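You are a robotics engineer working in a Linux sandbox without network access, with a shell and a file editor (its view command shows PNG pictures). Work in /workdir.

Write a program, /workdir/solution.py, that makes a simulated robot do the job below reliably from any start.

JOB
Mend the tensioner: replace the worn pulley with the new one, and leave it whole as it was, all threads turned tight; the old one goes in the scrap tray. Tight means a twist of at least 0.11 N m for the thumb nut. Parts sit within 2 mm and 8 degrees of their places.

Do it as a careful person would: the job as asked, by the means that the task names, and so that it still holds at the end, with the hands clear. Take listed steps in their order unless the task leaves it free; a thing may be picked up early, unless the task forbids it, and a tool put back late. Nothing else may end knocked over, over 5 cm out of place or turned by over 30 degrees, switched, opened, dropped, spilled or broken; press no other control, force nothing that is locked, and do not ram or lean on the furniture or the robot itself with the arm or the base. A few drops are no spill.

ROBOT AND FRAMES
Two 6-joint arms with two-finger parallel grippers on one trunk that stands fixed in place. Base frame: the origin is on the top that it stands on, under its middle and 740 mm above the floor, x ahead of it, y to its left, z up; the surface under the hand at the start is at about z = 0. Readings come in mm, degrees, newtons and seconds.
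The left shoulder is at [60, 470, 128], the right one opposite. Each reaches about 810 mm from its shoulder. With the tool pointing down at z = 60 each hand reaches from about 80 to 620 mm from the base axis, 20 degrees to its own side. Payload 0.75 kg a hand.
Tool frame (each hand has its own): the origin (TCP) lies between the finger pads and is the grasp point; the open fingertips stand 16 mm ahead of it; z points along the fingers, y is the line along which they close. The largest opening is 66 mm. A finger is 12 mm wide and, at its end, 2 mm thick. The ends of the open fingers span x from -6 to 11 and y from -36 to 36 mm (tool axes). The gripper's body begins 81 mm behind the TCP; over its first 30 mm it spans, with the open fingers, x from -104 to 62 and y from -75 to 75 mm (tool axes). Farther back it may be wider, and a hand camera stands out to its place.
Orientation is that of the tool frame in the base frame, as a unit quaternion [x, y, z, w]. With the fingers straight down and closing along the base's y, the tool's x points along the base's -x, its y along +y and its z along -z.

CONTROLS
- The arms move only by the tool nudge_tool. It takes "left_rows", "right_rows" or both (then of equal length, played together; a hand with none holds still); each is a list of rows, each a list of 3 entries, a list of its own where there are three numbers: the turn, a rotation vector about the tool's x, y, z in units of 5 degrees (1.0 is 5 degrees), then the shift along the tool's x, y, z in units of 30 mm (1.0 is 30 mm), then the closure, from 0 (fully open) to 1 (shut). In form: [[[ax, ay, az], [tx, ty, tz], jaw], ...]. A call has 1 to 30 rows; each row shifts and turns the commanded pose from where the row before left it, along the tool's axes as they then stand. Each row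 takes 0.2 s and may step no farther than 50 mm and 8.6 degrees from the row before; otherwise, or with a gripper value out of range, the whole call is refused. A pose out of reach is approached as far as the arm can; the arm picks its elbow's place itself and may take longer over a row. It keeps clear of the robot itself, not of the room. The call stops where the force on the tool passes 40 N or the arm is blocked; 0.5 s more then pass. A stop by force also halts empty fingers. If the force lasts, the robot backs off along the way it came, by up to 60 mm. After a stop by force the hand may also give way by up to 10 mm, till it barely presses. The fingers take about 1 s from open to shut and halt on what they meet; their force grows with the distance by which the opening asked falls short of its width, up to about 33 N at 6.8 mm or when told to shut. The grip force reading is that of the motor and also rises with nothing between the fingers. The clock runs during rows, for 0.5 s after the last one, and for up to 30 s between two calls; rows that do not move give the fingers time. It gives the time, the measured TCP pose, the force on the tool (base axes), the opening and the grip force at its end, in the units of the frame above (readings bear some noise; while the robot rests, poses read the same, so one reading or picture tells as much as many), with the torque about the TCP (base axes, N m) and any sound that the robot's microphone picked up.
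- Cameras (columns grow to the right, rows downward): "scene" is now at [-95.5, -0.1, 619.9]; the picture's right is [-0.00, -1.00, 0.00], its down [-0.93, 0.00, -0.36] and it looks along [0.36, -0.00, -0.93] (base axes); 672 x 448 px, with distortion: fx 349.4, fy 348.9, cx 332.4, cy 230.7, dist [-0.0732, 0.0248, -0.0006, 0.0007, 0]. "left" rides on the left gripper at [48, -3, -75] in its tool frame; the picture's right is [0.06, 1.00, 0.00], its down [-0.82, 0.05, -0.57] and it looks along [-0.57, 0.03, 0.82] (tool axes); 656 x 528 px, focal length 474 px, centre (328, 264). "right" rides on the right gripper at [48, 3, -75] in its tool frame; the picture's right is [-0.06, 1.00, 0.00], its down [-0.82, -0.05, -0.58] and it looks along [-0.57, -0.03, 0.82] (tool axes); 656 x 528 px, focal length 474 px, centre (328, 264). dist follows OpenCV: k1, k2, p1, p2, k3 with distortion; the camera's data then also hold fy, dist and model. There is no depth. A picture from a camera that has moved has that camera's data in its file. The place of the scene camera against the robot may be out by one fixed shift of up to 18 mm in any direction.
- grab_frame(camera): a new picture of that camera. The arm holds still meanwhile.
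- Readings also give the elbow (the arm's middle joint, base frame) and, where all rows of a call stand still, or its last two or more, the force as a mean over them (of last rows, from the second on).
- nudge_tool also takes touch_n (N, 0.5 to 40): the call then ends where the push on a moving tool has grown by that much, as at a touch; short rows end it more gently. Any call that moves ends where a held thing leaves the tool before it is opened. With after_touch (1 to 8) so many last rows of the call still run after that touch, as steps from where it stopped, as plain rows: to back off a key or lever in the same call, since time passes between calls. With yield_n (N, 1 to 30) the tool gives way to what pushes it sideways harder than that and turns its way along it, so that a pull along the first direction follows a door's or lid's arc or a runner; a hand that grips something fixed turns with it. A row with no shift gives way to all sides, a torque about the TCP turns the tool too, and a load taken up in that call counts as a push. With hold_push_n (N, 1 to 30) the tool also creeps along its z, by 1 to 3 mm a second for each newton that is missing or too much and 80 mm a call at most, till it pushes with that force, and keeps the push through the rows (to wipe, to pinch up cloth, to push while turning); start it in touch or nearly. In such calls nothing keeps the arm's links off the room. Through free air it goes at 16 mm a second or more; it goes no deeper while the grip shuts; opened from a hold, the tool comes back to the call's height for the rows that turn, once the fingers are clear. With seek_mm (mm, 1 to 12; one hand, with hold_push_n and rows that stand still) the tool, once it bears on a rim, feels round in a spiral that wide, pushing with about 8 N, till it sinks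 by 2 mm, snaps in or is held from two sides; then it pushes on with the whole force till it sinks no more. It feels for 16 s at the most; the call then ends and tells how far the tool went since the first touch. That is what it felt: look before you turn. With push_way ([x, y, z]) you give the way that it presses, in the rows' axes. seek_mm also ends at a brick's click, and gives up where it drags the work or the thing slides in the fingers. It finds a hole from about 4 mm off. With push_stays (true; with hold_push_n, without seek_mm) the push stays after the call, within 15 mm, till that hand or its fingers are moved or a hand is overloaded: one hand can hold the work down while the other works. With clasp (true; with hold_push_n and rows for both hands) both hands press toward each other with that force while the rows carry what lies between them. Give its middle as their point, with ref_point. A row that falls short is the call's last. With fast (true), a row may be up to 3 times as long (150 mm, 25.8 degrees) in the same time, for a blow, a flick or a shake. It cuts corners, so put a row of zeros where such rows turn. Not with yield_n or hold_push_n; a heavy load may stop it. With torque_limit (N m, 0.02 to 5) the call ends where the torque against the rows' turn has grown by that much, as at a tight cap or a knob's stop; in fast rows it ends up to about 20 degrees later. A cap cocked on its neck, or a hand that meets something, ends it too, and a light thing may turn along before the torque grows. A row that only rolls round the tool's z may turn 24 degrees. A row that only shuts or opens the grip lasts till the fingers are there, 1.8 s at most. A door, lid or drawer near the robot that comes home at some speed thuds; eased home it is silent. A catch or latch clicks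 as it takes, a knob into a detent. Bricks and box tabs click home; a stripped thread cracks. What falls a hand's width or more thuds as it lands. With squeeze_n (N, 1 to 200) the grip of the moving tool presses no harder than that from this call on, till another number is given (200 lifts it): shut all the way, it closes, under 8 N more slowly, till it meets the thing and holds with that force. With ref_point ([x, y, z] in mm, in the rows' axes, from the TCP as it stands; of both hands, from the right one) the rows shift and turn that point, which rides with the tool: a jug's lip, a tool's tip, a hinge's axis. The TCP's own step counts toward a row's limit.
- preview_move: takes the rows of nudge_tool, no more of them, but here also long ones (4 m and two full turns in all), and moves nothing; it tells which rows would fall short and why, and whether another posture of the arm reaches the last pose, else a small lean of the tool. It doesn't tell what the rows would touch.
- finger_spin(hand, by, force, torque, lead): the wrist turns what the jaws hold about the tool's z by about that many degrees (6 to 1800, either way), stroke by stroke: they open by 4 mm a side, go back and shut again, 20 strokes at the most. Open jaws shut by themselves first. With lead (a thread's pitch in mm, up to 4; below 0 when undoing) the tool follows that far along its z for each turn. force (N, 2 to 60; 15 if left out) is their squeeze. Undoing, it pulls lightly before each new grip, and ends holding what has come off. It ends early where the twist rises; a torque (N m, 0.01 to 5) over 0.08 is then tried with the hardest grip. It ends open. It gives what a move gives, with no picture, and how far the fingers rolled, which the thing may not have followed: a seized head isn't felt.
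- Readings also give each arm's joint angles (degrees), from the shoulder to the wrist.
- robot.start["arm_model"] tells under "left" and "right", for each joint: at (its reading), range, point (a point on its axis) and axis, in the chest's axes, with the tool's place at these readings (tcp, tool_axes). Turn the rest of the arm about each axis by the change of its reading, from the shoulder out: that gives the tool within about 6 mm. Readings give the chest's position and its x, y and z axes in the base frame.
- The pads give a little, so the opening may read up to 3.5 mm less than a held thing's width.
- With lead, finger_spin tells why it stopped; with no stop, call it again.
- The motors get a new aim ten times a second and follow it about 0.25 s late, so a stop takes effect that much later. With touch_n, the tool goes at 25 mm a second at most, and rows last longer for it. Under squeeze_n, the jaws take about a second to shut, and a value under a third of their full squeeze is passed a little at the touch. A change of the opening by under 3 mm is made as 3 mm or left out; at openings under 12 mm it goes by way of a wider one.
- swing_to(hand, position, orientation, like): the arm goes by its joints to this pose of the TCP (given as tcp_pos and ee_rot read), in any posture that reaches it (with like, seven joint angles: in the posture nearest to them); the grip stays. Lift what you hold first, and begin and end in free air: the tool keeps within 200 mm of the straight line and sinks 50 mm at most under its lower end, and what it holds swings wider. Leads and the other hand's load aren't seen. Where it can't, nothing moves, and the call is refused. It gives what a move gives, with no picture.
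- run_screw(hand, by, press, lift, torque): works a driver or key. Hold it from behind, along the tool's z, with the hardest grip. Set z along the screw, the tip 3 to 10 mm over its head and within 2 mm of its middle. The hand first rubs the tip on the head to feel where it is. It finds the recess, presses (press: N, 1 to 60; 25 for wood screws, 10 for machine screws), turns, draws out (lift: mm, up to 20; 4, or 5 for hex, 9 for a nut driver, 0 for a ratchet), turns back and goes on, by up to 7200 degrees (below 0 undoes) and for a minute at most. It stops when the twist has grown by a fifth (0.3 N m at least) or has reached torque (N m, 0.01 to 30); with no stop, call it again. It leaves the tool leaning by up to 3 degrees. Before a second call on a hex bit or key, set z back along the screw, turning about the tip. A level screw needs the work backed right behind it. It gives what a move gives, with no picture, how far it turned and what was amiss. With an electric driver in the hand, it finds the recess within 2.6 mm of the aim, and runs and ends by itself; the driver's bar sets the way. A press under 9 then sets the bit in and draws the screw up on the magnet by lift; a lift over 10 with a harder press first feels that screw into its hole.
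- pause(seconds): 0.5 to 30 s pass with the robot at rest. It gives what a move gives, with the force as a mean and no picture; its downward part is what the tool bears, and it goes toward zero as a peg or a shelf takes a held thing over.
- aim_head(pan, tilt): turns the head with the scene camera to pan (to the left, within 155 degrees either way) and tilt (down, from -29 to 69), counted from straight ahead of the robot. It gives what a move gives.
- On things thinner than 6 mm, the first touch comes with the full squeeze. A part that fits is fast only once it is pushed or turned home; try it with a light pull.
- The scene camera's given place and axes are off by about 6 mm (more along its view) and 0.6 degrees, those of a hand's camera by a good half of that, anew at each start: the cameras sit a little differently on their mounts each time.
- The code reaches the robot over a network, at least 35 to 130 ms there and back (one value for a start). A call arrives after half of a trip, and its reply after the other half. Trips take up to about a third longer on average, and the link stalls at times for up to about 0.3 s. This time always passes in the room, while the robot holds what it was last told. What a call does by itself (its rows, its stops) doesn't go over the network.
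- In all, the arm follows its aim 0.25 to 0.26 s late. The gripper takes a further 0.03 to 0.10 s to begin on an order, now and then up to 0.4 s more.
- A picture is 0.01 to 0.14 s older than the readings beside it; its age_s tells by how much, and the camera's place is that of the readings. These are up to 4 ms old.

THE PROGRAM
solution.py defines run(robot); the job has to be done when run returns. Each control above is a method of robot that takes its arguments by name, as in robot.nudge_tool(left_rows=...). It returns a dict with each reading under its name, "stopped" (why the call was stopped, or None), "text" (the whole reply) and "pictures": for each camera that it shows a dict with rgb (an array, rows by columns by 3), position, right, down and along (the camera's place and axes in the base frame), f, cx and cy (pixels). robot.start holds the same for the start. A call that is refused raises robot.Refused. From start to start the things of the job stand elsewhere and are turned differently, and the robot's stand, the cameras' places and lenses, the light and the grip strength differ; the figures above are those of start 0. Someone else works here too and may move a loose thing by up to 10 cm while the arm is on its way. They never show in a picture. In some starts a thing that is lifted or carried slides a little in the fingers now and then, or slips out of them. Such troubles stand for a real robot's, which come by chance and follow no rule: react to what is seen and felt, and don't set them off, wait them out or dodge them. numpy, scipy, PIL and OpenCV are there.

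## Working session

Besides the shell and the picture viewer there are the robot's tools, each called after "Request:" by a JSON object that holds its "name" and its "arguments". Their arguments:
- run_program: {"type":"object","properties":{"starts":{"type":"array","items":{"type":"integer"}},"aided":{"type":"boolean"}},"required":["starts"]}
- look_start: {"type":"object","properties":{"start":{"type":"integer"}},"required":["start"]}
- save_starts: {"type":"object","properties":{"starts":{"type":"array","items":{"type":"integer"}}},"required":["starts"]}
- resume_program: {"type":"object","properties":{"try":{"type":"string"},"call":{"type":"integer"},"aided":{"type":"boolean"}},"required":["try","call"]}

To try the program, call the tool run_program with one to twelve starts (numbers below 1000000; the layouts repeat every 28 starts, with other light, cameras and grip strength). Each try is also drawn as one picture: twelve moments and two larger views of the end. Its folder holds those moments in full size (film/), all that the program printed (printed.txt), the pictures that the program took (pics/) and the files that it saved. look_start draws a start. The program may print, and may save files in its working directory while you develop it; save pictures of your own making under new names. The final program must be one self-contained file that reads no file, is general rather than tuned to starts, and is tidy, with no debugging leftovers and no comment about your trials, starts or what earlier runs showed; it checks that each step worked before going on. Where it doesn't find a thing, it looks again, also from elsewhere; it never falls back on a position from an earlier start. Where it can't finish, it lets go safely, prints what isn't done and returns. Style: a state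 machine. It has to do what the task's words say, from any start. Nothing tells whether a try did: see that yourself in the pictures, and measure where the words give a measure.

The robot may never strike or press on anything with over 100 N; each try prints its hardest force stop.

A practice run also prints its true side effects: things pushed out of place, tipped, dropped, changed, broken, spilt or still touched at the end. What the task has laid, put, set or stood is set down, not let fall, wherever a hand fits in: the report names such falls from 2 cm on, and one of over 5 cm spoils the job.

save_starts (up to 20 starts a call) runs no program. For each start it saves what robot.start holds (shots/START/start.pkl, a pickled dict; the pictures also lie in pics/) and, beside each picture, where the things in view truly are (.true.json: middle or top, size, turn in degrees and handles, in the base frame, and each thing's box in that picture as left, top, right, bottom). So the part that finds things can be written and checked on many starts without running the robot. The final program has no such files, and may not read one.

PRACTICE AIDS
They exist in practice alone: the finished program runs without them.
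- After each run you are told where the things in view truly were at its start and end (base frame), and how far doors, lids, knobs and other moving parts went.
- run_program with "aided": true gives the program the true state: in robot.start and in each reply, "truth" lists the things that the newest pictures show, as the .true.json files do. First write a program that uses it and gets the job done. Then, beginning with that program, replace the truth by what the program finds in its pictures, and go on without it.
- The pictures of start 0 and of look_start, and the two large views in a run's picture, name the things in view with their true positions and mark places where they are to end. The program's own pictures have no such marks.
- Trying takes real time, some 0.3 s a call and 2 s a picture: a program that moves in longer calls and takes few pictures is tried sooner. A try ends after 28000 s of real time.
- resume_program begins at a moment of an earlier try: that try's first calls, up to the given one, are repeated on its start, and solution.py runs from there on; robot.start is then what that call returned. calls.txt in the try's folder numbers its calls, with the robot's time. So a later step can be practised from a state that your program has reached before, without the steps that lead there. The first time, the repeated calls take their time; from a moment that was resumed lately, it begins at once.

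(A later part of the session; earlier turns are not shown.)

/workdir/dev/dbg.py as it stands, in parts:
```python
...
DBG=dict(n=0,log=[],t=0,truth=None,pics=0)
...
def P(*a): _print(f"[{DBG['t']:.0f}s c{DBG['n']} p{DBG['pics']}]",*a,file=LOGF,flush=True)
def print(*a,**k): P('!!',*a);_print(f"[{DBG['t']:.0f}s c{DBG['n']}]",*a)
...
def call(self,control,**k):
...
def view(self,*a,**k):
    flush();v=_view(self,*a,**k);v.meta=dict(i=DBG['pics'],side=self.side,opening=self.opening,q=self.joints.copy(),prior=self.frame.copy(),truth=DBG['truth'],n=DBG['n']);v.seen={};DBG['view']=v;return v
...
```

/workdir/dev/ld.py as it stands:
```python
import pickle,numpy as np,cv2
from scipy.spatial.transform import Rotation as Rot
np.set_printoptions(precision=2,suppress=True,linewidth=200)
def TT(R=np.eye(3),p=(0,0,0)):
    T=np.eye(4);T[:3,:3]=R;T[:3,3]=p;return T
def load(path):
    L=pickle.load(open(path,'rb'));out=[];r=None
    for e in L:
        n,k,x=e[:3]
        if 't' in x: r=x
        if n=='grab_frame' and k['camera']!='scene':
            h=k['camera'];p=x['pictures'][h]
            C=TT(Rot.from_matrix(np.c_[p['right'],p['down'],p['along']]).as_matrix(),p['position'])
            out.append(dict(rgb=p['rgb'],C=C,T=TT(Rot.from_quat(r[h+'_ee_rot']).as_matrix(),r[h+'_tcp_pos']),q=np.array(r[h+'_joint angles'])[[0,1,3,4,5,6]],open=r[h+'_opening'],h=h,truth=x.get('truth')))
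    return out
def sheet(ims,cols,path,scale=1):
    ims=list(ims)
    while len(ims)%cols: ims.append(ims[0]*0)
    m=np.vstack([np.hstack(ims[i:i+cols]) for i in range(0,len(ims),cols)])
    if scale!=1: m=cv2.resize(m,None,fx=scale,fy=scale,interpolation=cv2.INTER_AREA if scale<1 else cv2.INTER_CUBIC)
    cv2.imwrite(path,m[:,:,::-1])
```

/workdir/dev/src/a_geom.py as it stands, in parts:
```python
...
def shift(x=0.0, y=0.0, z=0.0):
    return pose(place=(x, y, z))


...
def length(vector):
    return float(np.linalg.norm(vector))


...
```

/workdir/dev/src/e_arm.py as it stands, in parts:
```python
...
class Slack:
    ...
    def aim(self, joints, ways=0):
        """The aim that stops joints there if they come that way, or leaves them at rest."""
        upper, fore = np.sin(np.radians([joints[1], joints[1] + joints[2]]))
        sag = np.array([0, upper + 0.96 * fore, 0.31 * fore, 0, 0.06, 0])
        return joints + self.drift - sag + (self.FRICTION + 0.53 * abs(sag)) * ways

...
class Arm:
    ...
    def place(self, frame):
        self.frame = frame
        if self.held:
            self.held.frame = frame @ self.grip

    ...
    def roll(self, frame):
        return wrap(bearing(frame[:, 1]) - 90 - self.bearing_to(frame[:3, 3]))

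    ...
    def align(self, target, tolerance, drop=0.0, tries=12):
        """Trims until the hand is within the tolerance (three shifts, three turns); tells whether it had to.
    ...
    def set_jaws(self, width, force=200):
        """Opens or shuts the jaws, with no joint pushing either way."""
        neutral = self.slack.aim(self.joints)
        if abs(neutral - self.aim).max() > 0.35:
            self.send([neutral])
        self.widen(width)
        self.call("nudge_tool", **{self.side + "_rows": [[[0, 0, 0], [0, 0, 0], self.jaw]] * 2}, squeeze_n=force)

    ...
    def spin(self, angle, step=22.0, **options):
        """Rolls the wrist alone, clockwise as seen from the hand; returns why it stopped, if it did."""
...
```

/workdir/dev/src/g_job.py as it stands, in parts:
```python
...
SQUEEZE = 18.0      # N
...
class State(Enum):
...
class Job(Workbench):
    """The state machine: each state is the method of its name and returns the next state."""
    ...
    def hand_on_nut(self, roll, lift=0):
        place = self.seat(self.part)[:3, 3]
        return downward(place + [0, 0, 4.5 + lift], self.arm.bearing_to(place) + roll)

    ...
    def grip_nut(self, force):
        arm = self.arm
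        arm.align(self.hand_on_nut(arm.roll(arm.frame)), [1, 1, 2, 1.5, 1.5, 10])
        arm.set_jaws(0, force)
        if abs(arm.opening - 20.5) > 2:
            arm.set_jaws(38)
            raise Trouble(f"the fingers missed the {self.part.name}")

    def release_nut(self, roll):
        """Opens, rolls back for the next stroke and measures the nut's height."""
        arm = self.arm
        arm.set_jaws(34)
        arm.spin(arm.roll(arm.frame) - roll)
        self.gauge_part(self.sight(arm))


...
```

```bash
cd /workdir; cat dev/src/d_scene.py; cat dev/dbg.py; cat dev/x3.py; cat dev/build.sh dev/lg.sh dev/mkresume.py
```

```text
# ----------------------------------------------------------- scene camera

class Overview:
    """The table from above, drawn from one picture of the scene camera."""

    CELL = 2.0
    CORNER = np.array([-80.0, -480.0])
    CELLS = (260, 480)

    def __init__(self, picture):
        self.picture = picture
        self.grid = self.CORNER + self.CELL * np.indices(self.CELLS).transpose(1, 2, 0)
        self.rgb = cv2.GaussianBlur(picture["rgb"].astype(np.float32), (0, 0), 0.7)
        self.table = np.zeros(3)
        middle = slab(120, 330, 120, 0)(self.grid) < 0
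        self.table = np.nanmedian(self.tones(0)[:, middle], axis=1)

    def tones(self, height):
        """Red over green, green over blue and brightness at that height, as logs against the table's."""
        picture = self.picture
        axes = np.c_[picture["right"], picture["down"], picture["along"]]
        local = (np.dstack([self.grid, np.full(self.CELLS, height)]) - picture["position"]) @ axes
        ray = local[..., :2] / local[..., 2:]
        square = (ray ** 2).sum(-1, keepdims=True)
        k1, k2 = picture.get("dist", (0, 0))[:2]
        spots = (ray * (1 + k1 * square + k2 * square ** 2) * [picture["f"], picture.get("fy", picture["f"])]
                 + [picture["cx"], picture["cy"]] - 0.5)
        logs = np.log(sample(self.rgb, spots) + 6)
        logs[((spots < 0) | (spots > self.rgb.shape[1::-1])).any(-1)] = np.nan
        red, green, blue = logs.transpose(2, 0, 1)
        return np.array([red - green, green - blue, (red + green) / 2]) - self.table[:, None, None]

    def coloured(self, colour, height):
        redness, yellowness, light = self.tones(height)
        return {"green": (redness < -0.19) & (yellowness > -0.33),
                "blue": (redness < -0.3) & (yellowness < -0.55),
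                "yellow": (yellowness > 0.5) & (redness < 0.25),
                "red": (redness > 0.6) & (yellowness < 0.35),
                "table": (abs(redness) < 0.09) & (abs(redness + yellowness) < 0.15) & (light > -0.8)}[colour]

    def rectangle(self, colour, height, long, short):
        """Pose of the rectangle of that colour and size that has table around it, or None."""
        mask = cv2.morphologyEx(self.coloured(colour, height).astype(np.uint8), cv2.MORPH_OPEN, np.ones((3, 3)))
        evidence = mask.astype(np.float32) - self.coloured("table", height)
        offsets = np.dstack([*(np.indices((111, 111)) - 55) * self.CELL, np.zeros((111, 111))])
        outline, best = slab(long / 2, short / 2), (0.85, None)
        for yaw in range(0, 180, 6):
            distance = outline(offsets @ turn([0, 0, yaw]))
            inside, border = distance < 0, (distance > 4) & (distance < 14)
            scores = cv2.filter2D(evidence, -1, inside / inside.sum() - border / border.sum())
            if scores.max() > best[0]:
                best = (scores.max(), upright((*self.grid.reshape(-1, 2)[scores.argmax()], 0), yaw))
        if best[1] is None:
            return None
        points = self.within(best[1], mask > 0, long / 2 + 14, short / 2 + 14)
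        if len(points) * self.CELL ** 2 < 0.15 * long * short:
            return None
        middle, _, yaw = cv2.minAreaRect(points[:, :2].astype(np.float32))
        return best[1] @ upright((*middle, 0), np.clip(wrap(yaw, 90), -6, 6))

    def within(self, frame, mask, half_x, half_y):
        """The masked cells near the frame's origin, in its axes."""
        local = apply(inverse(frame), np.c_[self.grid[mask], np.zeros(mask.sum())])
        return local[slab(half_x, half_y)(local) < 0]

    def tensioner(self, last=None):
        """Its pose, with x toward the one red pulley, or the way it last pointed."""
        frame = self.rectangle("green", 16, 170, 84)
        if frame is None:
            return None
        if last is not None:
            return frame @ upright((0, 0, 0), 180 * (frame[:, 0] @ last[:, 0] < 0))
        red = self.within(frame, self.coloured("red", 46), 80, 40)
        return frame @ upright((0, 0, 0), 180 * (red[:, 0].mean() < 0)) if len(red) > 40 else None

    def board(self):
        return self.rectangle("blue", 6, 110, 110)

    def tray(self):
        return self.rectangle("yellow", 16, 130, 100)

    def taken(self, ignored=(), margin=0, least=3):
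        """The cells that are not bare table, save for those of the ignored bodies."""
        mask = ~self.coloured("table", 0)
        for body in ignored:
            local = apply(inverse(body.frame), np.dstack([self.grid, np.zeros(self.CELLS)]))
            mask &= body.shape.footprint(local) > margin
        return cv2.morphologyEx(mask.astype(np.uint8), cv2.MORPH_OPEN, np.ones((least, least)))

    def strays(self, known):
        """The places of small things other than the known bodies."""
        _, _, stats, middles = cv2.connectedComponentsWithStats(self.taken(known, 8))
        areas = stats[:, cv2.CC_STAT_AREA] * self.CELL ** 2
        return self.CORNER + self.CELL * middles[(areas > 120) & (areas < 5000), ::-1]

    def depth_in(self, mask):
        """A function that tells how far inside the mask points lie."""
        depth = cv2.distanceTransform(np.pad(mask[1:-1, 1:-1], 1), cv2.DIST_L2, 5) * self.CELL
        return lambda points: sample(depth, ((points[..., :2] - self.CORNER) / self.CELL)[..., ::-1])



# ---- debug hooks (dev builds only)
import pickle,time,traceback
np.set_printoptions(precision=2,suppress=True,linewidth=200)
DBG=dict(n=0,log=[],t=0,truth=None,pics=0)
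LOGF=open('log.txt','w');_print=print
def P(*a): _print(f"[{DBG['t']:.0f}s c{DBG['n']} p{DBG['pics']}]",*a,file=LOGF,flush=True)
def print(*a,**k): P('!!',*a);_print(f"[{DBG['t']:.0f}s c{DBG['n']}]",*a)
_call=Arm.call
def call(self,control,**k):
    q0=self.joints.copy()
    x=_call(self,control,**k);DBG['n']+=1;DBG['t']=x.get('t',DBG['t'])
    if x.get('truth'): DBG['truth']=x['truth']
    if control=='grab_frame': DBG['pics']+=1
    DBG['log'].append(dict(c=control,side=self.side,k={a:b for a,b in k.items() if 'rows' not in a},q0=q0,q=self.joints.copy(),aim=None if self.aim is None else self.aim.copy(),x={a:b for a,b in x.items() if a not in('pictures','text')},frame=self.frame.copy(),n=DBG['n']))
    extra={a:b for a,b in x.items() if not a.startswith(('left','right','chest','head','taken')) and a not in('t','text','pictures','truth','every row is in reach') and b is not None}
    if extra and control!='preview_move': P(control,self.side,{a:b for a,b in k.items() if 'rows' not in a},{a:b for a,b in extra.items() if not a.startswith('stopped in')},'F',self.force,'open',self.opening)
    return x
Arm.call=call
VIEWS=[]
_view=Arm.view
def view(self,*a,**k):
    flush();v=_view(self,*a,**k);v.meta=dict(i=DBG['pics'],side=self.side,opening=self.opening,q=self.joints.copy(),prior=self.frame.copy(),truth=DBG['truth'],n=DBG['n']);v.seen={};DBG['view']=v;return v
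Arm.view=view
_support=View.support
def support(self,body,others=()):
    r=_support(self,body,others)
    if hasattr(self,'seen'):
        i,u,n,t=self.find_edges(body,others,3);p=self.project(apply(body.frame,body.shape.points[i]))
        self.seen[body.name]=dict(rel=inverse(self.frame)@body.frame,sup=r,pts=p,ok=(abs(((p-u)*n).sum(1))<1.3)&(t>.2))
    return r
View.support=support
def flush():
    v=DBG.pop('view',None)
    if v is not None: VIEWS.append(dict(v.meta,mount=v.mount,frame=v.frame,seen=v.seen))
def sup(v): return ' '.join(f"{k[:6]}:{s['sup'][0]:.2f}/{s['sup'][1]}" for k,s in v.seen.items() if s['sup'][1])
_trim=Arm.trim
def trim(self,tw,tol):
    P('  trim',tw);return _trim(self,tw,tol)
Arm.trim=trim
def hook(cls,name,after=None,before=None):
    f=getattr(cls,name)
    def g(self,*a,**k):
        b=before(self,*a,**k) if before else None
        try: r=f(self,*a,**k)
        except Trouble as e:
            if after and 'view' in DBG: P('  FAIL',name,e,sup(DBG['view']))
            raise
        if after: after(self,r,b,*a,**k)
        return r
    setattr(cls,name,g)
hook(Workbench,'sight',lambda s,v,b,arm,*a,**k:P('  sight',twist_between(b,inverse(s.base.frame)@arm.frame),sup(v),*(('held',twist_between(s.seat(arm.held,0),arm.held.frame),'grip',arm.grip[:3,3],round(tilt(arm.grip),1),'F',arm.force) if arm.held else ())),lambda s,arm,*a,**k:inverse(s.base.frame)@arm.frame)
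hook(Workbench,'gauge',lambda s,r,b,v,p,*a:P('  gauge',p.name,r,f'rise {p.rise:.2f} yaw {p.yaw:.1f}',np.array(v.seen[p.name]['sup'])))
hook(Workbench,'locate',lambda s,r,b,v,p,*a,**k:P('  locate',p.name,p.place,twist_between(b,p.frame),sup(v)),lambda s,v,p,*a,**k:p.frame)
hook(Workbench,'detect',lambda s,r,b,v,p,spot:P('  detect',p.name,spot,r,p.place,round(tilt(p.frame)),np.array(v.support(p))))
hook(Arm,'set_jaws',lambda s,r,b,*a:P('  jaws',a,s.opening,s.force))
hook(Arm,'touch_down',lambda s,r,b,*a:P('  touch',r,f'{b:.1f}->{s.frame[2,3]:.1f}',s.force),lambda s,*a:s.frame[2,3])
hook(Arm,'spin',lambda s,r,b,*a,**k:s.jaw==1 and P('  spin',a,k,r,f'rolled {b-s.roll(s.frame):.1f} tq {s.torque:.2f} open {s.opening}',s.force),lambda s,*a,**k:s.roll(s.frame))
SNAP={}
def snapshot(j):
    bodies=[j.base,j.board,j.tray,*j.parts];ix=lambda b:None if b is None else bodies.index(b)
    return pickle.dumps(dict(b=[{k:v for k,v in vars(b).items() if k!='shape'} for b in bodies],a=[dict({k:v for k,v in vars(a).items() if k not in('robot','chain','calibration','slack','held')},held=ix(a.held),cal=(a.calibration.state,a.calibration.covariance),sl=a.slack.drift,ch=vars(a.chain)) for a in j.arms],arm=j.arms.index(j.arm),part=ix(j.part),missing=ix(j.missing)))
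def enter(name):
    def f(j):
        P('STATE',name,j.part and j.part.name,j.arm.side) if name!='choose' else None
        SNAP[DBG['n']]=(name,snapshot(j))
    return f
for st in State:
    if st is not State.DONE: hook(Job,st.name.lower(),None,enter(st.name.lower()))
_run=run
def resumed(robot):
    import base64,zlib
    R=pickle.loads(zlib.decompress(base64.b64decode(RESUME)));S=pickle.loads(R['snap']);now=robot.start
    class Fake:
        start=R['start'];Refused=robot.Refused
        def __getattr__(s,k): return getattr(robot,k)
    j=Job(Fake());bodies=[j.base,j.board,j.tray,*j.parts];at=lambda i:None if i is None else bodies[i]
    for b,d in zip(bodies,S['b']): vars(b).update(d)
    for a,d in zip(j.arms,S['a']):
        a.calibration.state,a.calibration.covariance=d.pop('cal');a.slack.drift=d.pop('sl');d.pop('ch');d['held']=at(d['held']);vars(a).update(d)
    j.arm,j.part,j.missing=j.arms[S['arm']],at(S['part']),at(S['missing'])
    j.chart(Overview(R['scene']));DBG['n']=R['n'];DBG['start']=R['start']
    j.run(State[R['state'].upper()])
hook(Workbench,'chart',None,lambda s,sc:DBG.update(scene=sc.picture))
def run(robot):
    DBG['start']=dict(robot.start,pictures={k:{a:b for a,b in v.items() if a!='rgb'} for k,v in robot.start.get('pictures',{}).items()})
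    try: resumed(robot) if 'RESUME' in globals() else _run(robot)
    except Exception as e: traceback.print_exc(file=LOGF);print('CRASH',repr(e))
    flush();pickle.dump(dict(log=DBG['log'],views=VIEWS,snap=SNAP,start=DBG['start'],scene=DBG.get('scene')),open('dbg.pkl','wb'))
    print('END')
def tighten(self):
    arm, nut = self.arm, self.part
    self.grip_nut(SQUEEZE)
    if nut is self.nuts[0]:
        for i in range(30):
            arm.spin(8,4)
            if arm.torque>.15: break
        for i in range(6): arm.spin(3,3)
        self.sight(arm)
    else:
        arm.spin(200,7,torque_limit=.15)
        for i in range(5): arm.spin(1,3)
        self.sight(arm)
        arm.call('finger_spin',hand=arm.side,by=40,lead=1,torque=.2);arm.jaw=1-arm.opening/66;arm.relax();self.sight(arm)
    nut.tight = True
    self.release_nut(0)
    return State.CHOOSE
Job.tighten=tighten
#!/bin/sh
# usage: build.sh [experiment.py ...]   (dev build)  |  build.sh final
cd /workdir/dev
if [ "$1" = final ]; then cat src/*.py > ../solution.py; else cat src/*.py "$@" dbg.py > ../solution.py; fi
python3 -m py_compile ../solution.py
#!/bin/sh
# lg.sh RUN N [pattern]: last N log lines (from the pattern on: first N)
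f=/workdir/runs/$1/log.txt
if [ -n "$3" ]; then awk "/$3/{f=1} f" $f | head -$2; else tail -$2 $f; fi | sed 's/  */ /g' | cut -c1-230
#!/usr/bin/env python3
# mkresume.py RUN [call] : lists the snapshots, or writes resume.py for that call
import sys,pickle,base64,zlib
import show
D=pickle.load(open(show.rundir(sys.argv[1])+'/dbg.pkl','rb'))
if len(sys.argv)<3: print(' '.join(f'{n}:{s[0]}' for n,s in D['snap'].items()))
else:
    n=int(sys.argv[2]);s=D['snap'][n]
    R=dict(n=n,state=sys.argv[3] if len(sys.argv)>3 else s[0],snap=s[1],start=D['start'],scene=D['scene'])
    open('/workdir/dev/resume.py','w').write('\nRESUME=%r\n'%base64.b64encode(zlib.compress(pickle.dumps(R))))
```

```bash
cd /workdir; ls runs/021_start5; cat runs/021_start5/printed.txt | cut -c1-400; grep -n "STATE\|!!" runs/021_start5/log.txt | cut -c1-120 | head -70
```

```text
calls.txt
dbg.pkl
film
film.png
log.txt
pics
printed.txt
solution.py
[131s c74] TAKE_OFF: the second thumb nut does not come off
[406s c259] SCRAP: the worn pulley is not in sight
[436s c273] PICK_UP: the worn pulley is not in sight
[467s c289] PICK_UP: the worn pulley is not in sight
[498s c305] PICK_UP: the worn pulley is not in sight
[531s c321] PICK_UP: the worn pulley is not in sight
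[563s c337] PICK_UP: the worn pulley is not in sight
[597s c353] PICK_UP: the worn pulley is not in sight
[628s c369] PICK_UP: the worn pulley is not in sight
[852s c545] PICK_UP: the first thumb nut is not in sight
[876s c559] PICK_UP: the first thumb nut is not in sight
[899s c573] PICK_UP: the first thumb nut is not in sight
[1218s c779] END
1:[0s c0 p0] STATE survey None left
6:[29s c18 p6] STATE unscrew second thumb nut right
46:[116s c60 p15] STATE take_off second thumb nut right
56:[131s c74 p18] !! TAKE_OFF: the second thumb nut does not come off
57:[131s c74 p18] STATE recover second thumb nut right
58:[134s c76 p18] STATE unscrew second thumb nut right
68:[155s c87 p21] STATE take_off second thumb nut right
80:[171s c102 p24] STATE set_aside second thumb nut right
84:[184s c113 p26] STATE unscrew first thumb nut right
134:[289s c168 p36] STATE take_off first thumb nut right
145:[303s c182 p39] STATE set_aside first thumb nut right
149:[316s c193 p41] STATE take_off side plate right
157:[330s c204 p44] STATE set_aside side plate right
161:[342s c213 p46] STATE take_off bearing cover right
172:[359s c226 p49] STATE set_aside bearing cover right
176:[372s c236 p51] STATE take_off worn pulley right
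184:[391s c248 p54] STATE scrap worn pulley right
190:[406s c259 p57] !! SCRAP: the worn pulley is not in sight
191:[406s c259 p57] STATE recover worn pulley right
192:[409s c261 p57] STATE search worn pulley right
195:[423s c267 p59] STATE pick_up worn pulley right
198:[436s c273 p61] !! PICK_UP: the worn pulley is not in sight
199:[436s c273 p61] STATE recover worn pulley right
200:[441s c275 p61] STATE search worn pulley right
203:[453s c281 p63] STATE pick_up worn pulley right
207:[467s c289 p66] !! PICK_UP: the worn pulley is not in sight
208:[467s c289 p66] STATE recover worn pulley right
209:[472s c291 p66] STATE search worn pulley right
212:[484s c297 p68] STATE pick_up worn pulley right
216:[498s c305 p71] !! PICK_UP: the worn pulley is not in sight
217:[498s c305 p71] STATE recover worn pulley right
218:[503s c307 p71] STATE search worn pulley right
221:[516s c313 p73] STATE pick_up worn pulley right
225:[531s c321 p76] !! PICK_UP: the worn pulley is not in sight
226:[531s c321 p76] STATE recover worn pulley right
227:[536s c323 p76] STATE search worn pulley right
230:[549s c329 p78] STATE pick_up worn pulley right
234:[563s c337 p81] !! PICK_UP: the worn pulley is not in sight
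235:[563s c337 p81] STATE recover worn pulley right
236:[568s c339 p81] STATE search worn pulley right
239:[582s c345 p83] STATE pick_up worn pulley right
243:[597s c353 p86] !! PICK_UP: the worn pulley is not in sight
244:[597s c353 p86] STATE recover worn pulley right
245:[601s c355 p86] STATE search worn pulley right
248:[614s c361 p88] STATE pick_up worn pulley right
252:[628s c369 p91] !! PICK_UP: the worn pulley is not in sight
253:[628s c369 p91] STATE recover worn pulley right
254:[633s c371 p91] STATE search worn pulley right
257:[645s c377 p93] STATE pick_up worn pulley right
264:[666s c391 p97] STATE scrap worn pulley right
275:[706s c416 p105] STATE pick_up new pulley left
283:[725s c433 p109] STATE mount new pulley left
296:[755s c453 p114] STATE pick_up bearing cover right
302:[774s c469 p118] STATE mount bearing cover right
329:[813s c509 p130] STATE pick_up side plate right
335:[828s c523 p134] STATE mount side plate right
344:[846s c539 p138] STATE pick_up first thumb nut right
347:[852s c545 p140] !! PICK_UP: the first thumb nut is not in sight
348:[852s c545 p140] STATE recover first thumb nut right
349:[855s c547 p140] STATE search first thumb nut right
352:[864s c553 p142] STATE pick_up first thumb nut right
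355:[876s c559 p144] !! PICK_UP: the first thumb nut is not in sight
356:[876s c559 p144] STATE recover first thumb nut right
357:[879s c561 p144] STATE search first thumb nut right
360:[890s c567 p146] STATE pick_up first thumb nut right
363:[899s c573 p148] !! PICK_UP: the first thumb nut is not in sight
364:[899s c573 p148] STATE recover first thumb nut right
365:[903s c575 p148] STATE search first thumb nut right
368:[912s c581 p150] STATE pick_up first thumb nut right
374:[930s c594 p154] STATE mount first thumb nut right
```

```bash
cd /workdir; sed -n '38,84p;140,150p;344,373p' runs/021_start5/log.txt | sed 's/  */ /g' | cut -c1-250
```

```text
[102s c52 p13] jaws (34,) 33.9 [-1.5 -1.6 -1.4]
[106s c54 p14] sight [-0.09 -0.19 0. -0.02 -0. 0.02] tensio:0.86/155 good p:0.89/80 side p:1.00/36 second:0.64/80
[106s c54 p14] gauge second thumb nut True rise 5.74 yaw 0.0 [ 0.65 80. ]
[108s c56 p14] jaws (0, 18.0) 20.8 [-0.3 -0.3 -0.5]
[112s c57 p14] spin (-310.0,) {} None rolled -309.9 tq -0.04 open 20.2 [0.3 0.6 0.3]
[114s c58 p14] jaws (34,) 34.2 [0.8 4.8 0.1]
[116s c60 p15] sight [-0.09 -0.21 0.01 0.09 -0.14 0.02] tensio:0.91/174 good p:0.86/125 worn p:0.79/39 side p:1.00/57 first :0.88/68 second:0.91/80
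[116s c60 p15] gauge second thumb nut True rise 6.09 yaw 0.0 [ 0.91 80. ]
[116s c60 p15] STATE take_off second thumb nut right
[119s c63 p16] sight [-0.03 0.09 -0.1 -0.04 -0.01 -0.05] tensio:0.96/162 good p:0.98/152 worn p:0.87/85 side p:0.98/85 first :0.94/80 second:0.93/80
[119s c63 p16] gauge second thumb nut True rise 6.11 yaw 0.0 [ 0.93 80. ]
[121s c65 p17] sight [-0.03 0.16 0.07 0.08 0.04 0.05] tensio:0.94/156 good p:0.90/134 worn p:0.88/72 side p:0.99/85 first :0.97/80 second:0.96/80
[121s c65 p17] gauge second thumb nut True rise 6.16 yaw 0.0 [ 0.96 80. ]
[121s c65 p17] trim [-1.13 1.3 -2.77 0.38 0.14 -0.28]
[122s c66 p17] trim [ 0.76 0.9 1.88 0.7 -0.57 -0.05]
[125s c69 p17] jaws (0,) 20.2 [-0.6 1.2 -0.2]
[129s c72 p18] sight [-4.66 4.34 -1.3 0.05 0.72 2.38] second:0.90/62 tensio:0.95/136 good p:0.85/114 worn p:0.84/45 side p:0.80/40 first :0.91/66 held [-0.14 0.05 6.18 0.16 0.3 2.66] grip [ 1.6 -0.05 3.97] 1.6 F [ -1.2 -4.3 -22.4]
[131s c74 p18] jaws (37.5,) 37.1 [ 0.9 1.4 -0.5]
[131s c74 p18] !! TAKE_OFF: the second thumb nut does not come off
[131s c74 p18] STATE recover second thumb nut right
[134s c76 p18] STATE unscrew second thumb nut right
[142s c79 p19] sight [-0.93 -0.04 -0.04 0.01 -0.07 -0.08] tensio:0.88/156 good p:1.00/105 side p:1.00/33 second:0.66/80
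[142s c79 p19] gauge second thumb nut True rise 6.63 yaw 0.0 [ 0.64 80. ]
[145s c81 p20] sight [-0.32 0.31 0.26 0.02 0.12 -0.01] tensio:0.87/150 good p:0.92/87 side p:0.97/36 second:0.70/80
[145s c81 p20] gauge second thumb nut True rise 6.62 yaw 0.0 [ 0.7 80. ]
[148s c83 p20] jaws (0, 18.0) 21.1 [ 1.3 5.5 -0.3]
[151s c84 p20] spin (-310.0,) {} None rolled -309.6 tq -0.02 open 21.1 [0.9 2.6 0.3]
[153s c85 p20] jaws (34,) 34.2 [1.4 3.6 0.3]
[155s c87 p21] sight [-0.29 -0.07 0.31 0.05 -0.22 -0.07] tensio:0.92/168 good p:0.86/122 worn p:0.77/39 side p:0.99/85 first :0.96/80 second:0.89/80
[155s c87 p21] gauge second thumb nut True rise 5.73 yaw 0.0 [ 0.88 80. ]
[155s c87 p21] STATE take_off second thumb nut right
[158s c90 p22] sight [-0.05 -0.12 -0.01 -0.1 -0.16 -0. ] tensio:0.95/165 good p:0.98/152 worn p:0.86/81 side p:0.98/86 first :0.96/80 second:0.84/80
[158s c90 p22] gauge second thumb nut True rise 5.62 yaw 0.0 [ 0.82 80. ]
[160s c92 p23] sight [-0.06 0.12 0.18 -0.03 -0.11 0.07] tensio:0.92/155 good p:0.89/133 worn p:0.87/75 side p:1.00/84 first :0.94/80 second:0.90/80
[160s c92 p23] gauge second thumb nut True rise 5.76 yaw 0.0 [ 0.9 80. ]
[160s c92 p23] trim [ 0.01 0.98 -1.66 0.24 -0.05 -0.09]
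[161s c93 p23] trim [ 0.12 1.28 1.4 0.51 -0.3 -0.11]
[162s c94 p23] trim [ 0.31 0.99 1.31 0.45 -0.21 -0.11]
[163s c95 p23] trim [ 0.31 0.99 1.31 0.45 -0.21 -0.11]
[164s c96 p23] trim [-0.77 -1.36 -1.95 -0.51 0.05 -0.11]
[167s c99 p23] jaws (0,) 20.5 [ 0.9 1.1 -0.1]
[169s c101 p24] sight [ 0.21 -0.18 0.51 0.03 -0.09 -0.01] second:0.95/61 tensio:0.96/151 good p:0.91/127 worn p:0.84/45 side p:1.00/46 first :0.97/59 held [ 0.14 -0.14 12.61 0.01 -0.14 -0.06] grip [ 2.98 -0.1 4.72] 0.2 F [-0.4 -0.2 -5.1]
[171s c102 p24] STATE set_aside second thumb nut right
[180s c109 p25] touch True 7.8->5.3 [-1.7 -1.7 6.5]
[182s c111 p25] jaws (37.5,) 37.8 [ 0.5 1.3 -0.8]
[184s c113 p26] locate second thumb nut [ 255.46 -214.53 0.55] [-0.34 -0.07 0. 0. -0.27 -0. ] second:1.00/80
[184s c113 p26] STATE unscrew first thumb nut right
[295s c174 p38] trim [-0.02 1.26 1.4 0.43 0.15 -0.08]
[296s c175 p38] trim [ 0.73 -1.18 -0.66 0.07 -0.15 -0.03]
[297s c176 p38] trim [ 0.26 0.92 -1.69 0.64 0.03 -0.4 ]
[300s c179 p38] jaws (0,) 20.2 [ 0.4 -3.3 0. ]
[302s c181 p39] sight [ 0.06 0.23 0.34 -0.04 -0. 0.04] first :1.00/62 tensio:1.00/81 worn p:0.88/67 side p:1.00/32 held [ 0.3 0.6 13.73 -0.3 0.16 0.08] grip [ 1.33 -0.01 3.81] 0.8 F [-0.6 -0.7 -5. ]
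[303s c182 p39] STATE set_aside first thumb nut right
[313s c189 p40] touch True 6.1->4.2 [-2.1 -3.8 8.9]
[315s c191 p40] jaws (37.5,) 37.1 [-0.7 -0.9 0.3]
[316s c193 p41] locate first thumb nut [ 228.43 -143.93 0.38] [-0.09 -0.13 0. 0.19 -0.15 0. ] first :1.00/80
[316s c193 p41] STATE take_off side plate right
[320s c196 p42] sight [-0.12 -0.05 -0.2 -0.11 -0.11 -0.05] tensio:0.99/186 good p:0.90/31 worn p:0.86/126 side p:0.93/100
[846s c539 p138] STATE pick_up first thumb nut right
[850s c542 p139] locate first thumb nut [ 228.42 -143.82 0.38] [-0.01 0.11 0.01 -0.04 0.07 0. ] first :0.99/80
[852s c545 p140] FAIL locate the first thumb nut is not in sight first :0.23/80
[852s c545 p140] !! PICK_UP: the first thumb nut is not in sight
[852s c545 p140] STATE recover first thumb nut right
[855s c547 p140] STATE search first thumb nut right
[858s c550 p141] detect first thumb nut [ 228.42 -143.82 0.38] True [239.42 -77.13 0.75] 1 [ 1. 80.]
[864s c553 p142] detect first thumb nut [239.42 -77.13 0.75] True [240.65 -77.35 2.94] 5 [ 0.9 80. ]
[864s c553 p142] STATE pick_up first thumb nut right
[871s c556 p143] locate first thumb nut [239.27 -78.2 2.93] [-1.38 -0.85 -0.01 0.28 -0.09 0. ] first :0.82/80
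[876s c559 p144] FAIL locate the first thumb nut is not in sight first :0.55/80
[876s c559 p144] !! PICK_UP: the first thumb nut is not in sight
[876s c559 p144] STATE recover first thumb nut right
[879s c561 p144] STATE search first thumb nut right
[884s c564 p145] detect first thumb nut [239.27 -78.2 2.93] True [239.38 -77.07 1.16] 0 [ 1. 80.]
[890s c567 p146] detect first thumb nut [239.38 -77.07 1.16] True [241.14 -77.08 2.96] 5 [ 0.9 80. ]
[890s c567 p146] STATE pick_up first thumb nut right
[897s c570 p147] locate first thumb nut [239.71 -78.31 2.95] [-1.43 -1.23 -0.01 0.2 0.05 0. ] first :0.86/80
[899s c573 p148] FAIL locate the first thumb nut is not in sight first :0.47/80
[899s c573 p148] !! PICK_UP: the first thumb nut is not in sight
[899s c573 p148] STATE recover first thumb nut right
[903s c575 p148] STATE search first thumb nut right
[905s c578 p149] detect first thumb nut [239.71 -78.31 2.95] True [239.15 -76.82 0.99] 0 [ 1. 80.]
[912s c581 p150] detect first thumb nut [239.15 -76.82 0.99] True [240.56 -76.54 1.74] 3 [ 0.9 80. ]
[912s c581 p150] STATE pick_up first thumb nut right
[918s c584 p151] locate first thumb nut [239.6 -77.04 1.73] [-0.96 -0.5 -0.01 0.14 0.26 0. ] first :0.99/80
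[923s c587 p152] locate first thumb nut [240.26 -77.06 1.71] [ 0.66 -0.02 -0.02 0.15 0.16 0. ] first :0.82/80
[925s c589 p153] locate first thumb nut [240.26 -77.21 1.69] [-0. -0.15 -0.02 0.06 0.13 0. ] first :0.78/80
[925s c589 p153] trim [-0.57 0.25 -1.61 0.03 -0.13 0.19]
[928s c592 p153] jaws (0,) 20.5 [0.3 2.8 0.1]
```

```bash
cd /workdir/dev; cat show.py | head -40; python3 show.py 021_start5 41,46,51,109,115,131,139,140,141 3 0.6
```

```text
#!/usr/bin/env python3
# show.py RUN i,j,k [cols] [scale] [crop x0,x1,y0,y1] [raw]
import sys,glob,pickle,cv2,numpy as np
sys.path.insert(0,'/workdir/dev')
from ld import sheet
def rundir(r): return sorted(glob.glob(f'/workdir/runs/{r}'+('' if '_' in r else '_*')))[0]
def pics(d): return [p for p in sorted(glob.glob(d+'/pics/*.png')+glob.glob(d+'/pics/*.jpg')) if not p.split('/')[-1].startswith('000')]
if __name__=='__main__':
    a=sys.argv;d=rundir(a[1]);V={v['i']:v for v in pickle.load(open(d+'/dbg.pkl','rb'))['views']};F=pics(d)
    idx=[]
    for t in a[2].split(','): idx+=list(range(int(t.split('-')[0]),int(t.split('-')[-1])+1))
    cols=int(a[3]) if len(a)>3 else 3;s=float(a[4]) if len(a)>4 else .7
    c=[int(x) for x in a[5].split(',')] if len(a)>5 else [0,656,0,528];ims=[]
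    for i in idx:
        im=cv2.imread(F[i-1])[c[2]:c[3],c[0]:c[1],::-1];im=(255*(im/255)**.75).astype(np.uint8)
        im=cv2.copyMakeBorder(im,0,c[3]-c[2]-im.shape[0],0,c[1]-c[0]-im.shape[1],0)
        im=cv2.resize(im,None,fx=s,fy=s,interpolation=cv2.INTER_CUBIC if s>1 else cv2.INTER_AREA)
        if len(a)<=6:
          for k,b in V.get(i,{}).get('seen',{}).items():
            for x,o in zip(b['pts'],b['ok']): cv2.circle(im,tuple((((x-[c[0],c[2]]+.5)*s-.5)*16).round().astype(int).tolist()),14,(0,255,0) if o else (255,0,255),-1,cv2.LINE_AA,4)
        ims.append(cv2.putText(im,str(i),(4,im.shape[0]-6),0,.6,(255,255,0),2))
    sheet(ims,min(cols,len(ims)),'/tmp/a.png')
```

```bash
cd /workdir/dev; python3 show.py 021_start5 139,140,141,142 4 0.5
```

```text
(no output)
```

View /tmp/a.png

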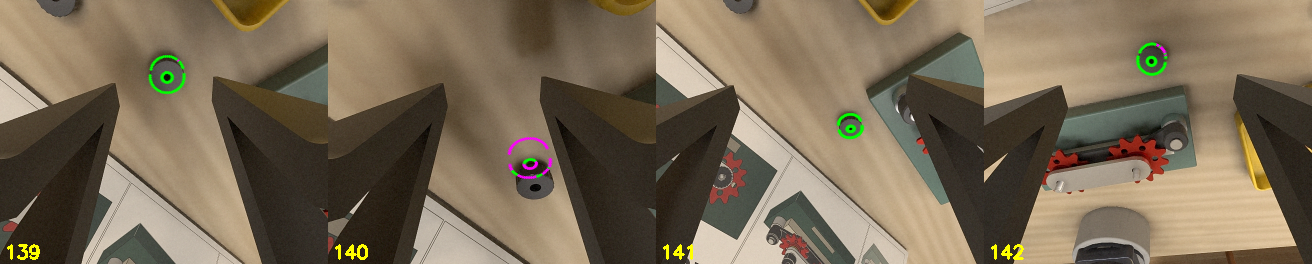

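```bash
cd /workdir/dev; diff <(cat src/*.py x3.py dbg.py) ../runs/021_start0/solution.py && echo same; python3 mkresume.py 021_start0; python3 - <<'E'
import pickle
D=pickle.load(open('/workdir/runs/021_start0/dbg.pkl','rb'))
for t in D['views'][-1]['truth']: print(t)
import json,glob
for f in glob.glob('/workdir/shots/0/pics/*scene*.true.json'):
    j=json.load(open(f)); print([ (t.get('name')) for t in (j if isinstance(j,list) else j.get('things',j))])
E
./lg.sh 021_start0 32 "STATE tighten"
```

```text
same
0:survey 7:choose 18:unscrew 73:take_off 85:set_aside 96:unscrew 151:take_off 163:set_aside 174:take_off 186:set_aside 195:take_off 206:set_aside 218:take_off 230:scrap 242:pick_up 257:mount 277:pick_up 293:mount 323:pick_up 338:mount 366:pick_up 379:mount 394:screw_down 445:tighten 479:pick_up 492:mount 508:screw_down 563:tighten 580:inspect
{'name': 'tensioner arm', 'centre': [174.0, 110.0, 33.0], 'size': [170.0, 84.0, 66.0], 'yaw': -97.0, 'tilt': 0, 'foot_top_z': [0.0, 66.0]}
{'name': 'pulley', 'centre': [178.0, 145.0, 45.0], 'size': [54.0, 54.0, 8.0], 'yaw': -97.0, 'tilt': 0, 'foot_top_z': [41.0, 49.0]}
{'name': 'pulley', 'centre': [170.0, 77.0, 45.0], 'size': [54.0, 54.0, 8.0], 'yaw': -97.0, 'tilt': 0, 'foot_top_z': [41.0, 49.0]}
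{'name': 'cage side plate', 'centre': [174.0, 110.0, 55.0], 'size': [92.0, 24.0, 4.0], 'yaw': -97.0, 'tilt': 0, 'foot_top_z': [53.0, 57.0]}
{'name': 'thumb nut', 'centre': [178.0, 144.0, 64.0], 'size': [22.0, 21.0, 13.0], 'yaw': -153.0, 'tilt': 0, 'foot_top_z': [57.0, 70.0]}
{'name': 'thumb nut', 'centre': [170.0, 77.0, 64.0], 'size': [22.0, 21.0, 13.0], 'yaw': -165.0, 'tilt': 0, 'foot_top_z': [57.0, 70.0]}
{'name': 'worn pulley', 'centre': [154.0, -114.0, 8.0], 'size': [54.0, 54.0, 8.0], 'yaw': -168.0, 'tilt': 0, 'foot_top_z': [4.0, 12.0]}
{'name': 'scrap tray', 'top': [149.0, -111.0, 4.0], 'size': [124.0, 94.0], 'yaw': -79.0}
{'name': 'scrap tray', 'centre': [149.0, -111.0, 13.0], 'size': [130.0, 100.0, 25.0], 'yaw': -79.0, 'tilt': 0, 'foot_top_z': [0.0, 25.0]}
{'name': 'orange t-shirt', 'centre': [303.0, -500.0, 30.0], 'corners': [[210.0, -405.0, 15.0], [293.0, -606.0, 13.0], [416.0, -536.0, 6.0], [304.0, -400.0, 9.0]], 'top_z': 88.0, 'own_corners': [[226.0, -479.0, 2.0], [292.0, -529.0, 5.0], [291.0, -586.0, 1.0], [248.0, -411.0, 1.0]], 'lies_open': 0.18, 'neck': [402.0, -525.0, 9.0]}
{'name': 'tensioner leaflet', 'centre': [390.0, 45.0, 133.0], 'size': [420.0, 193.0, 265.0], 'yaw': -93.0, 'tilt': 0, 'foot_top_z': [0.0, 265.0]}
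{'name': 'spare part board', 'centre': [136.0, 294.0, 12.0], 'size': [110.0, 110.0, 23.0], 'yaw': -103.0, 'tilt': 0, 'foot_top_z': [0.0, 23.0]}
['tensioner arm', 'pulley', 'pulley', 'cage side plate', 'thumb nut', 'thumb nut', 'worn pulley', 'scrap tray', 'orange t-shirt', 'spare part board']
[601s c445 p98] STATE tighten first thumb nut left
[601s c445 p98] trim [-0.64 -0.36 -1.47 -0.18 0.08 -0.12]
[605s c448 p98] jaws (0, 18.0) 20.6 [-0.2 0.8 -0.2]
[606s c449 p98] spin (8, 4) {} None rolled 8.4 tq 0.01 open 20.6 [-0.2 -1.4 -0.1]
[607s c450 p98] spin (8, 4) {} None rolled 7.5 tq 0.10 open 20.6 [-1.5 2.4 -0.7]
[608s c451 p98] spin (8, 4) {} None rolled 8.4 tq 0.05 open 20.6 [-1.3 -0.6 0. ]
[610s c452 p98] spin (8, 4) {} None rolled 7.9 tq 0.07 open 20.6 [-2.5 3. -0.3]
[611s c453 p98] spin (8, 4) {} None rolled 7.7 tq -0.03 open 20.6 [ 0.2 -1.5 0. ]
[612s c454 p98] spin (8, 4) {} None rolled 8.2 tq 0.07 open 20.6 [-1.2 1. -0.3]
[614s c455 p98] spin (8, 4) {} None rolled 8.0 tq 0.04 open 20.6 [-2.1 1.9 0.2]
[615s c456 p98] spin (8, 4) {} None rolled 8.1 tq 0.04 open 20.6 [0.2 0.5 0.4]
[616s c457 p98] spin (8, 4) {} None rolled 7.8 tq 0.01 open 20.6 [ 0.2 -1.3 0.6]
[617s c458 p98] spin (8, 4) {} None rolled 8.0 tq 0.01 open 20.6 [-1.4 1.6 0.2]
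[618s c459 p98] spin (8, 4) {} None rolled 8.2 tq 0.09 open 20.6 [ 0.1 1.1 -0.7]
[620s c460 p98] spin (8, 4) {} None rolled 7.8 tq 0.08 open 20.3 [-1.4 3.5 0.2]
[621s c461 p98] spin (8, 4) {} None rolled 7.8 tq 0.11 open 20.3 [-1.1 2.9 0.4]
[622s c462 p98] spin (8, 4) {} None rolled 8.2 tq 0.07 open 20.3 [-2.2 3. -0.1]
[623s c463 p98] spin (8, 4) {} None rolled 8.1 tq 0.01 open 20.3 [-0.1 0.9 -0.3]
[624s c464 p98] spin (8, 4) {} None rolled 7.7 tq 0.12 open 20.3 [-1.7 4.7 -0.1]
[625s c465 p98] spin (8, 4) {} None rolled 8.3 tq 0.09 open 20.3 [-1.7 2.6 0.7]
[626s c466 p98] spin (8, 4) {} None rolled 7.6 tq 0.13 open 20.3 [ 0.6 -0.6 0.3]
[628s c467 p98] spin (8, 4) {} None rolled 7.7 tq 0.13 open 20.3 [-2. 3. -0.9]
[629s c468 p98] spin (8, 4) {} None rolled 8.2 tq 0.20 open 20.3 [-1.1 3.9 0.3]
[630s c469 p98] spin (3, 3) {} None rolled 3.0 tq 0.21 open 20.3 [-1.8 1.8 -0.1]
[631s c470 p98] spin (3, 3) {} None rolled 2.6 tq 0.23 open 20.3 [-0.8 0. 0.6]
[632s c471 p98] spin (3, 3) {} None rolled 3.3 tq 0.26 open 20.3 [-2. 1.1 -0.2]
[633s c472 p98] spin (3, 3) {} None rolled 2.5 tq 0.30 open 20.3 [-0.7 0.6 0. ]
[634s c473 p98] spin (3, 3) {} None rolled 2.8 tq 0.33 open 20.6 [-3.3 4.8 0.1]
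[635s c474 p98] spin (3, 3) {} None rolled 3.0 tq 0.32 open 20.6 [-1.5 6. 0. ]
[635s c475 p99] sight [-0.6 0.21 0.24 -0.05 -0.08 0.19] tensio:0.84/177 good p:0.94/53 new pu:0.86/112 side p:0.95/84 first :0.84/64
[637s c477 p99] jaws (34,) 33.9 [-0.3 2.2 -0.8]
[638s c479 p100] sight [ 0.27 0.04 -0.19 0.08 -0.08 0.01] tensio:0.92/201 good p:0.93/40 new pu:0.87/117 side p:1.00/66 first :0.85/80
```

```bash
cd /workdir/dev; python3 mkresume.py 021_start0 445; cat > x4.py <<'E'
def tighten(self):
    arm, nut = self.arm, self.part
    def meas(tag,n=5):
        t0=arm.torque;T=[]
        for i in range(n): arm.call('pause',seconds=.5);T.append(arm.torque)
        arm.call('pause',seconds=3);T3=arm.torque
        arm.call('nudge_tool',**{arm.side+'_rows':[[[0,0,0],[0,0,0],arm.jaw]]*10});T4=arm.torque
        arm.view();tr=DBG['truth']
        y=[t['yaw'] for t in tr if t['name']=='thumb nut' and length(np.array(t['centre'][:2])-nut.place[:2])<20]+[t['yaw'] for t in tr if t['name']=='tensioner arm']
        P('M',tag,f'j {arm.joints[5]:.1f} lead {arm.aim[5]-arm.joints[5]:.2f} t0 {t0:.2f}',np.array(T),f'mean {np.mean(T):.3f} p3 {T3:.3f} rows {T4:.3f} open {arm.opening}',y)
    def grip(f):
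        arm.align(self.hand_on_nut(arm.roll(arm.frame),-1)@shift(x=-2),[1,1,1.8,1.5,1.5,10]);arm.set_jaws(0,f)
    meas('open')
    arm.spin(10);meas('free+');arm.spin(-20);meas('free-')
    self.grip_nut(10)
    arm.spin(120,10);meas('run')
    self.release_nut(100)
    grip(SQUEEZE)
    for i in range(12):
        arm.spin(6,3);meas('a')
    self.release_nut(100)
    grip(200)
    for i in range(12):
        arm.spin(5,3);meas('b')
    self.release_nut(0)
    grip(200)
    for i in range(14):
        arm.spin(-6,3);meas('c')
    return State.DONE
Job.tighten=tighten
E
./build.sh x4.py resume.py
```

```text
(no output)
```

Request:
{"name": "resume_program", "arguments": {"try": "021_start0", "call": 445, "aided": true}}

```text
start 0: the program ran to its end; ended at 1157 s after 401 calls; force stops 0; side effects: cage nut is still touched; picture: runs/022_start0/film.png
truly, at the start (base frame, mm): tensioner arm middle [174.0, 110.0, 33.0], turned -97.0 degrees; pulley middle [138.0, 294.0, 21.0], turned -103.0 degrees; pulley middle [170.0, 76.0, 45.0], turned -97.0 degrees; cage side plate middle [174.0, 110.0, 55.0], turned -97.0 degrees; thumb nut middle [178.0, 144.0, 64.0], turned -97.0 degrees; thumb nut middle [170.0, 76.0, 64.0], turned -97.0 degrees; worn pulley middle [178.0, 144.0, 45.0], turned -97.0 degrees; scrap tray top [150.0, -110.0, 4.0], turned -79.0 degrees; orange t-shirt middle [303.0, -500.0, 30.0], its own corners (two of the hem, then the upper outer ends) [[226.0, -479.0, 2.0], [292.0, -529.0, 5.0], [291.0, -586.0, 1.0], [248.0, -411.0, 1.0]], the middle of its top edge [402.0, -525.0, 9.0], 18% lying open; spare part board middle [138.0, 294.0, 12.0], turned -103.0 degrees
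truly, at the end (base frame, mm): tensioner arm middle [174.0, 110.0, 33.0], turned -97.0 degrees; pulley middle [178.0, 145.0, 45.0], turned -97.0 degrees; pulley middle [170.0, 77.0, 45.0], turned -97.0 degrees; cage side plate middle [174.0, 110.0, 55.0], turned -97.0 degrees; thumb nut middle [178.0, 144.0, 64.0], turned -68.0 degrees; thumb nut middle [84.0, 154.0, 7.0], turned 180.0 degrees; worn pulley middle [154.0, -114.0, 8.0], turned -168.0 degrees; scrap tray top [149.0, -111.0, 4.0], turned -79.0 degrees; spare part board middle [136.0, 294.0, 12.0], turned -103.0 degrees; orange t-shirt middle [303.0, -500.0, 30.0], its own corners (two of the hem, then the upper outer ends) [[226.0, -479.0, 2.0], [292.0, -529.0, 5.0], [291.0, -586.0, 1.0], [248.0, -411.0, 1.0]], the middle of its top edge [402.0, -525.0, 9.0], 18% lying open; tensioner leaflet middle [390.0, 45.0, 133.0], turned -93.0 degrees; scrap tray middle [149.0, -111.0, 13.0], turned -79.0 degrees
[1157s c846] END
```

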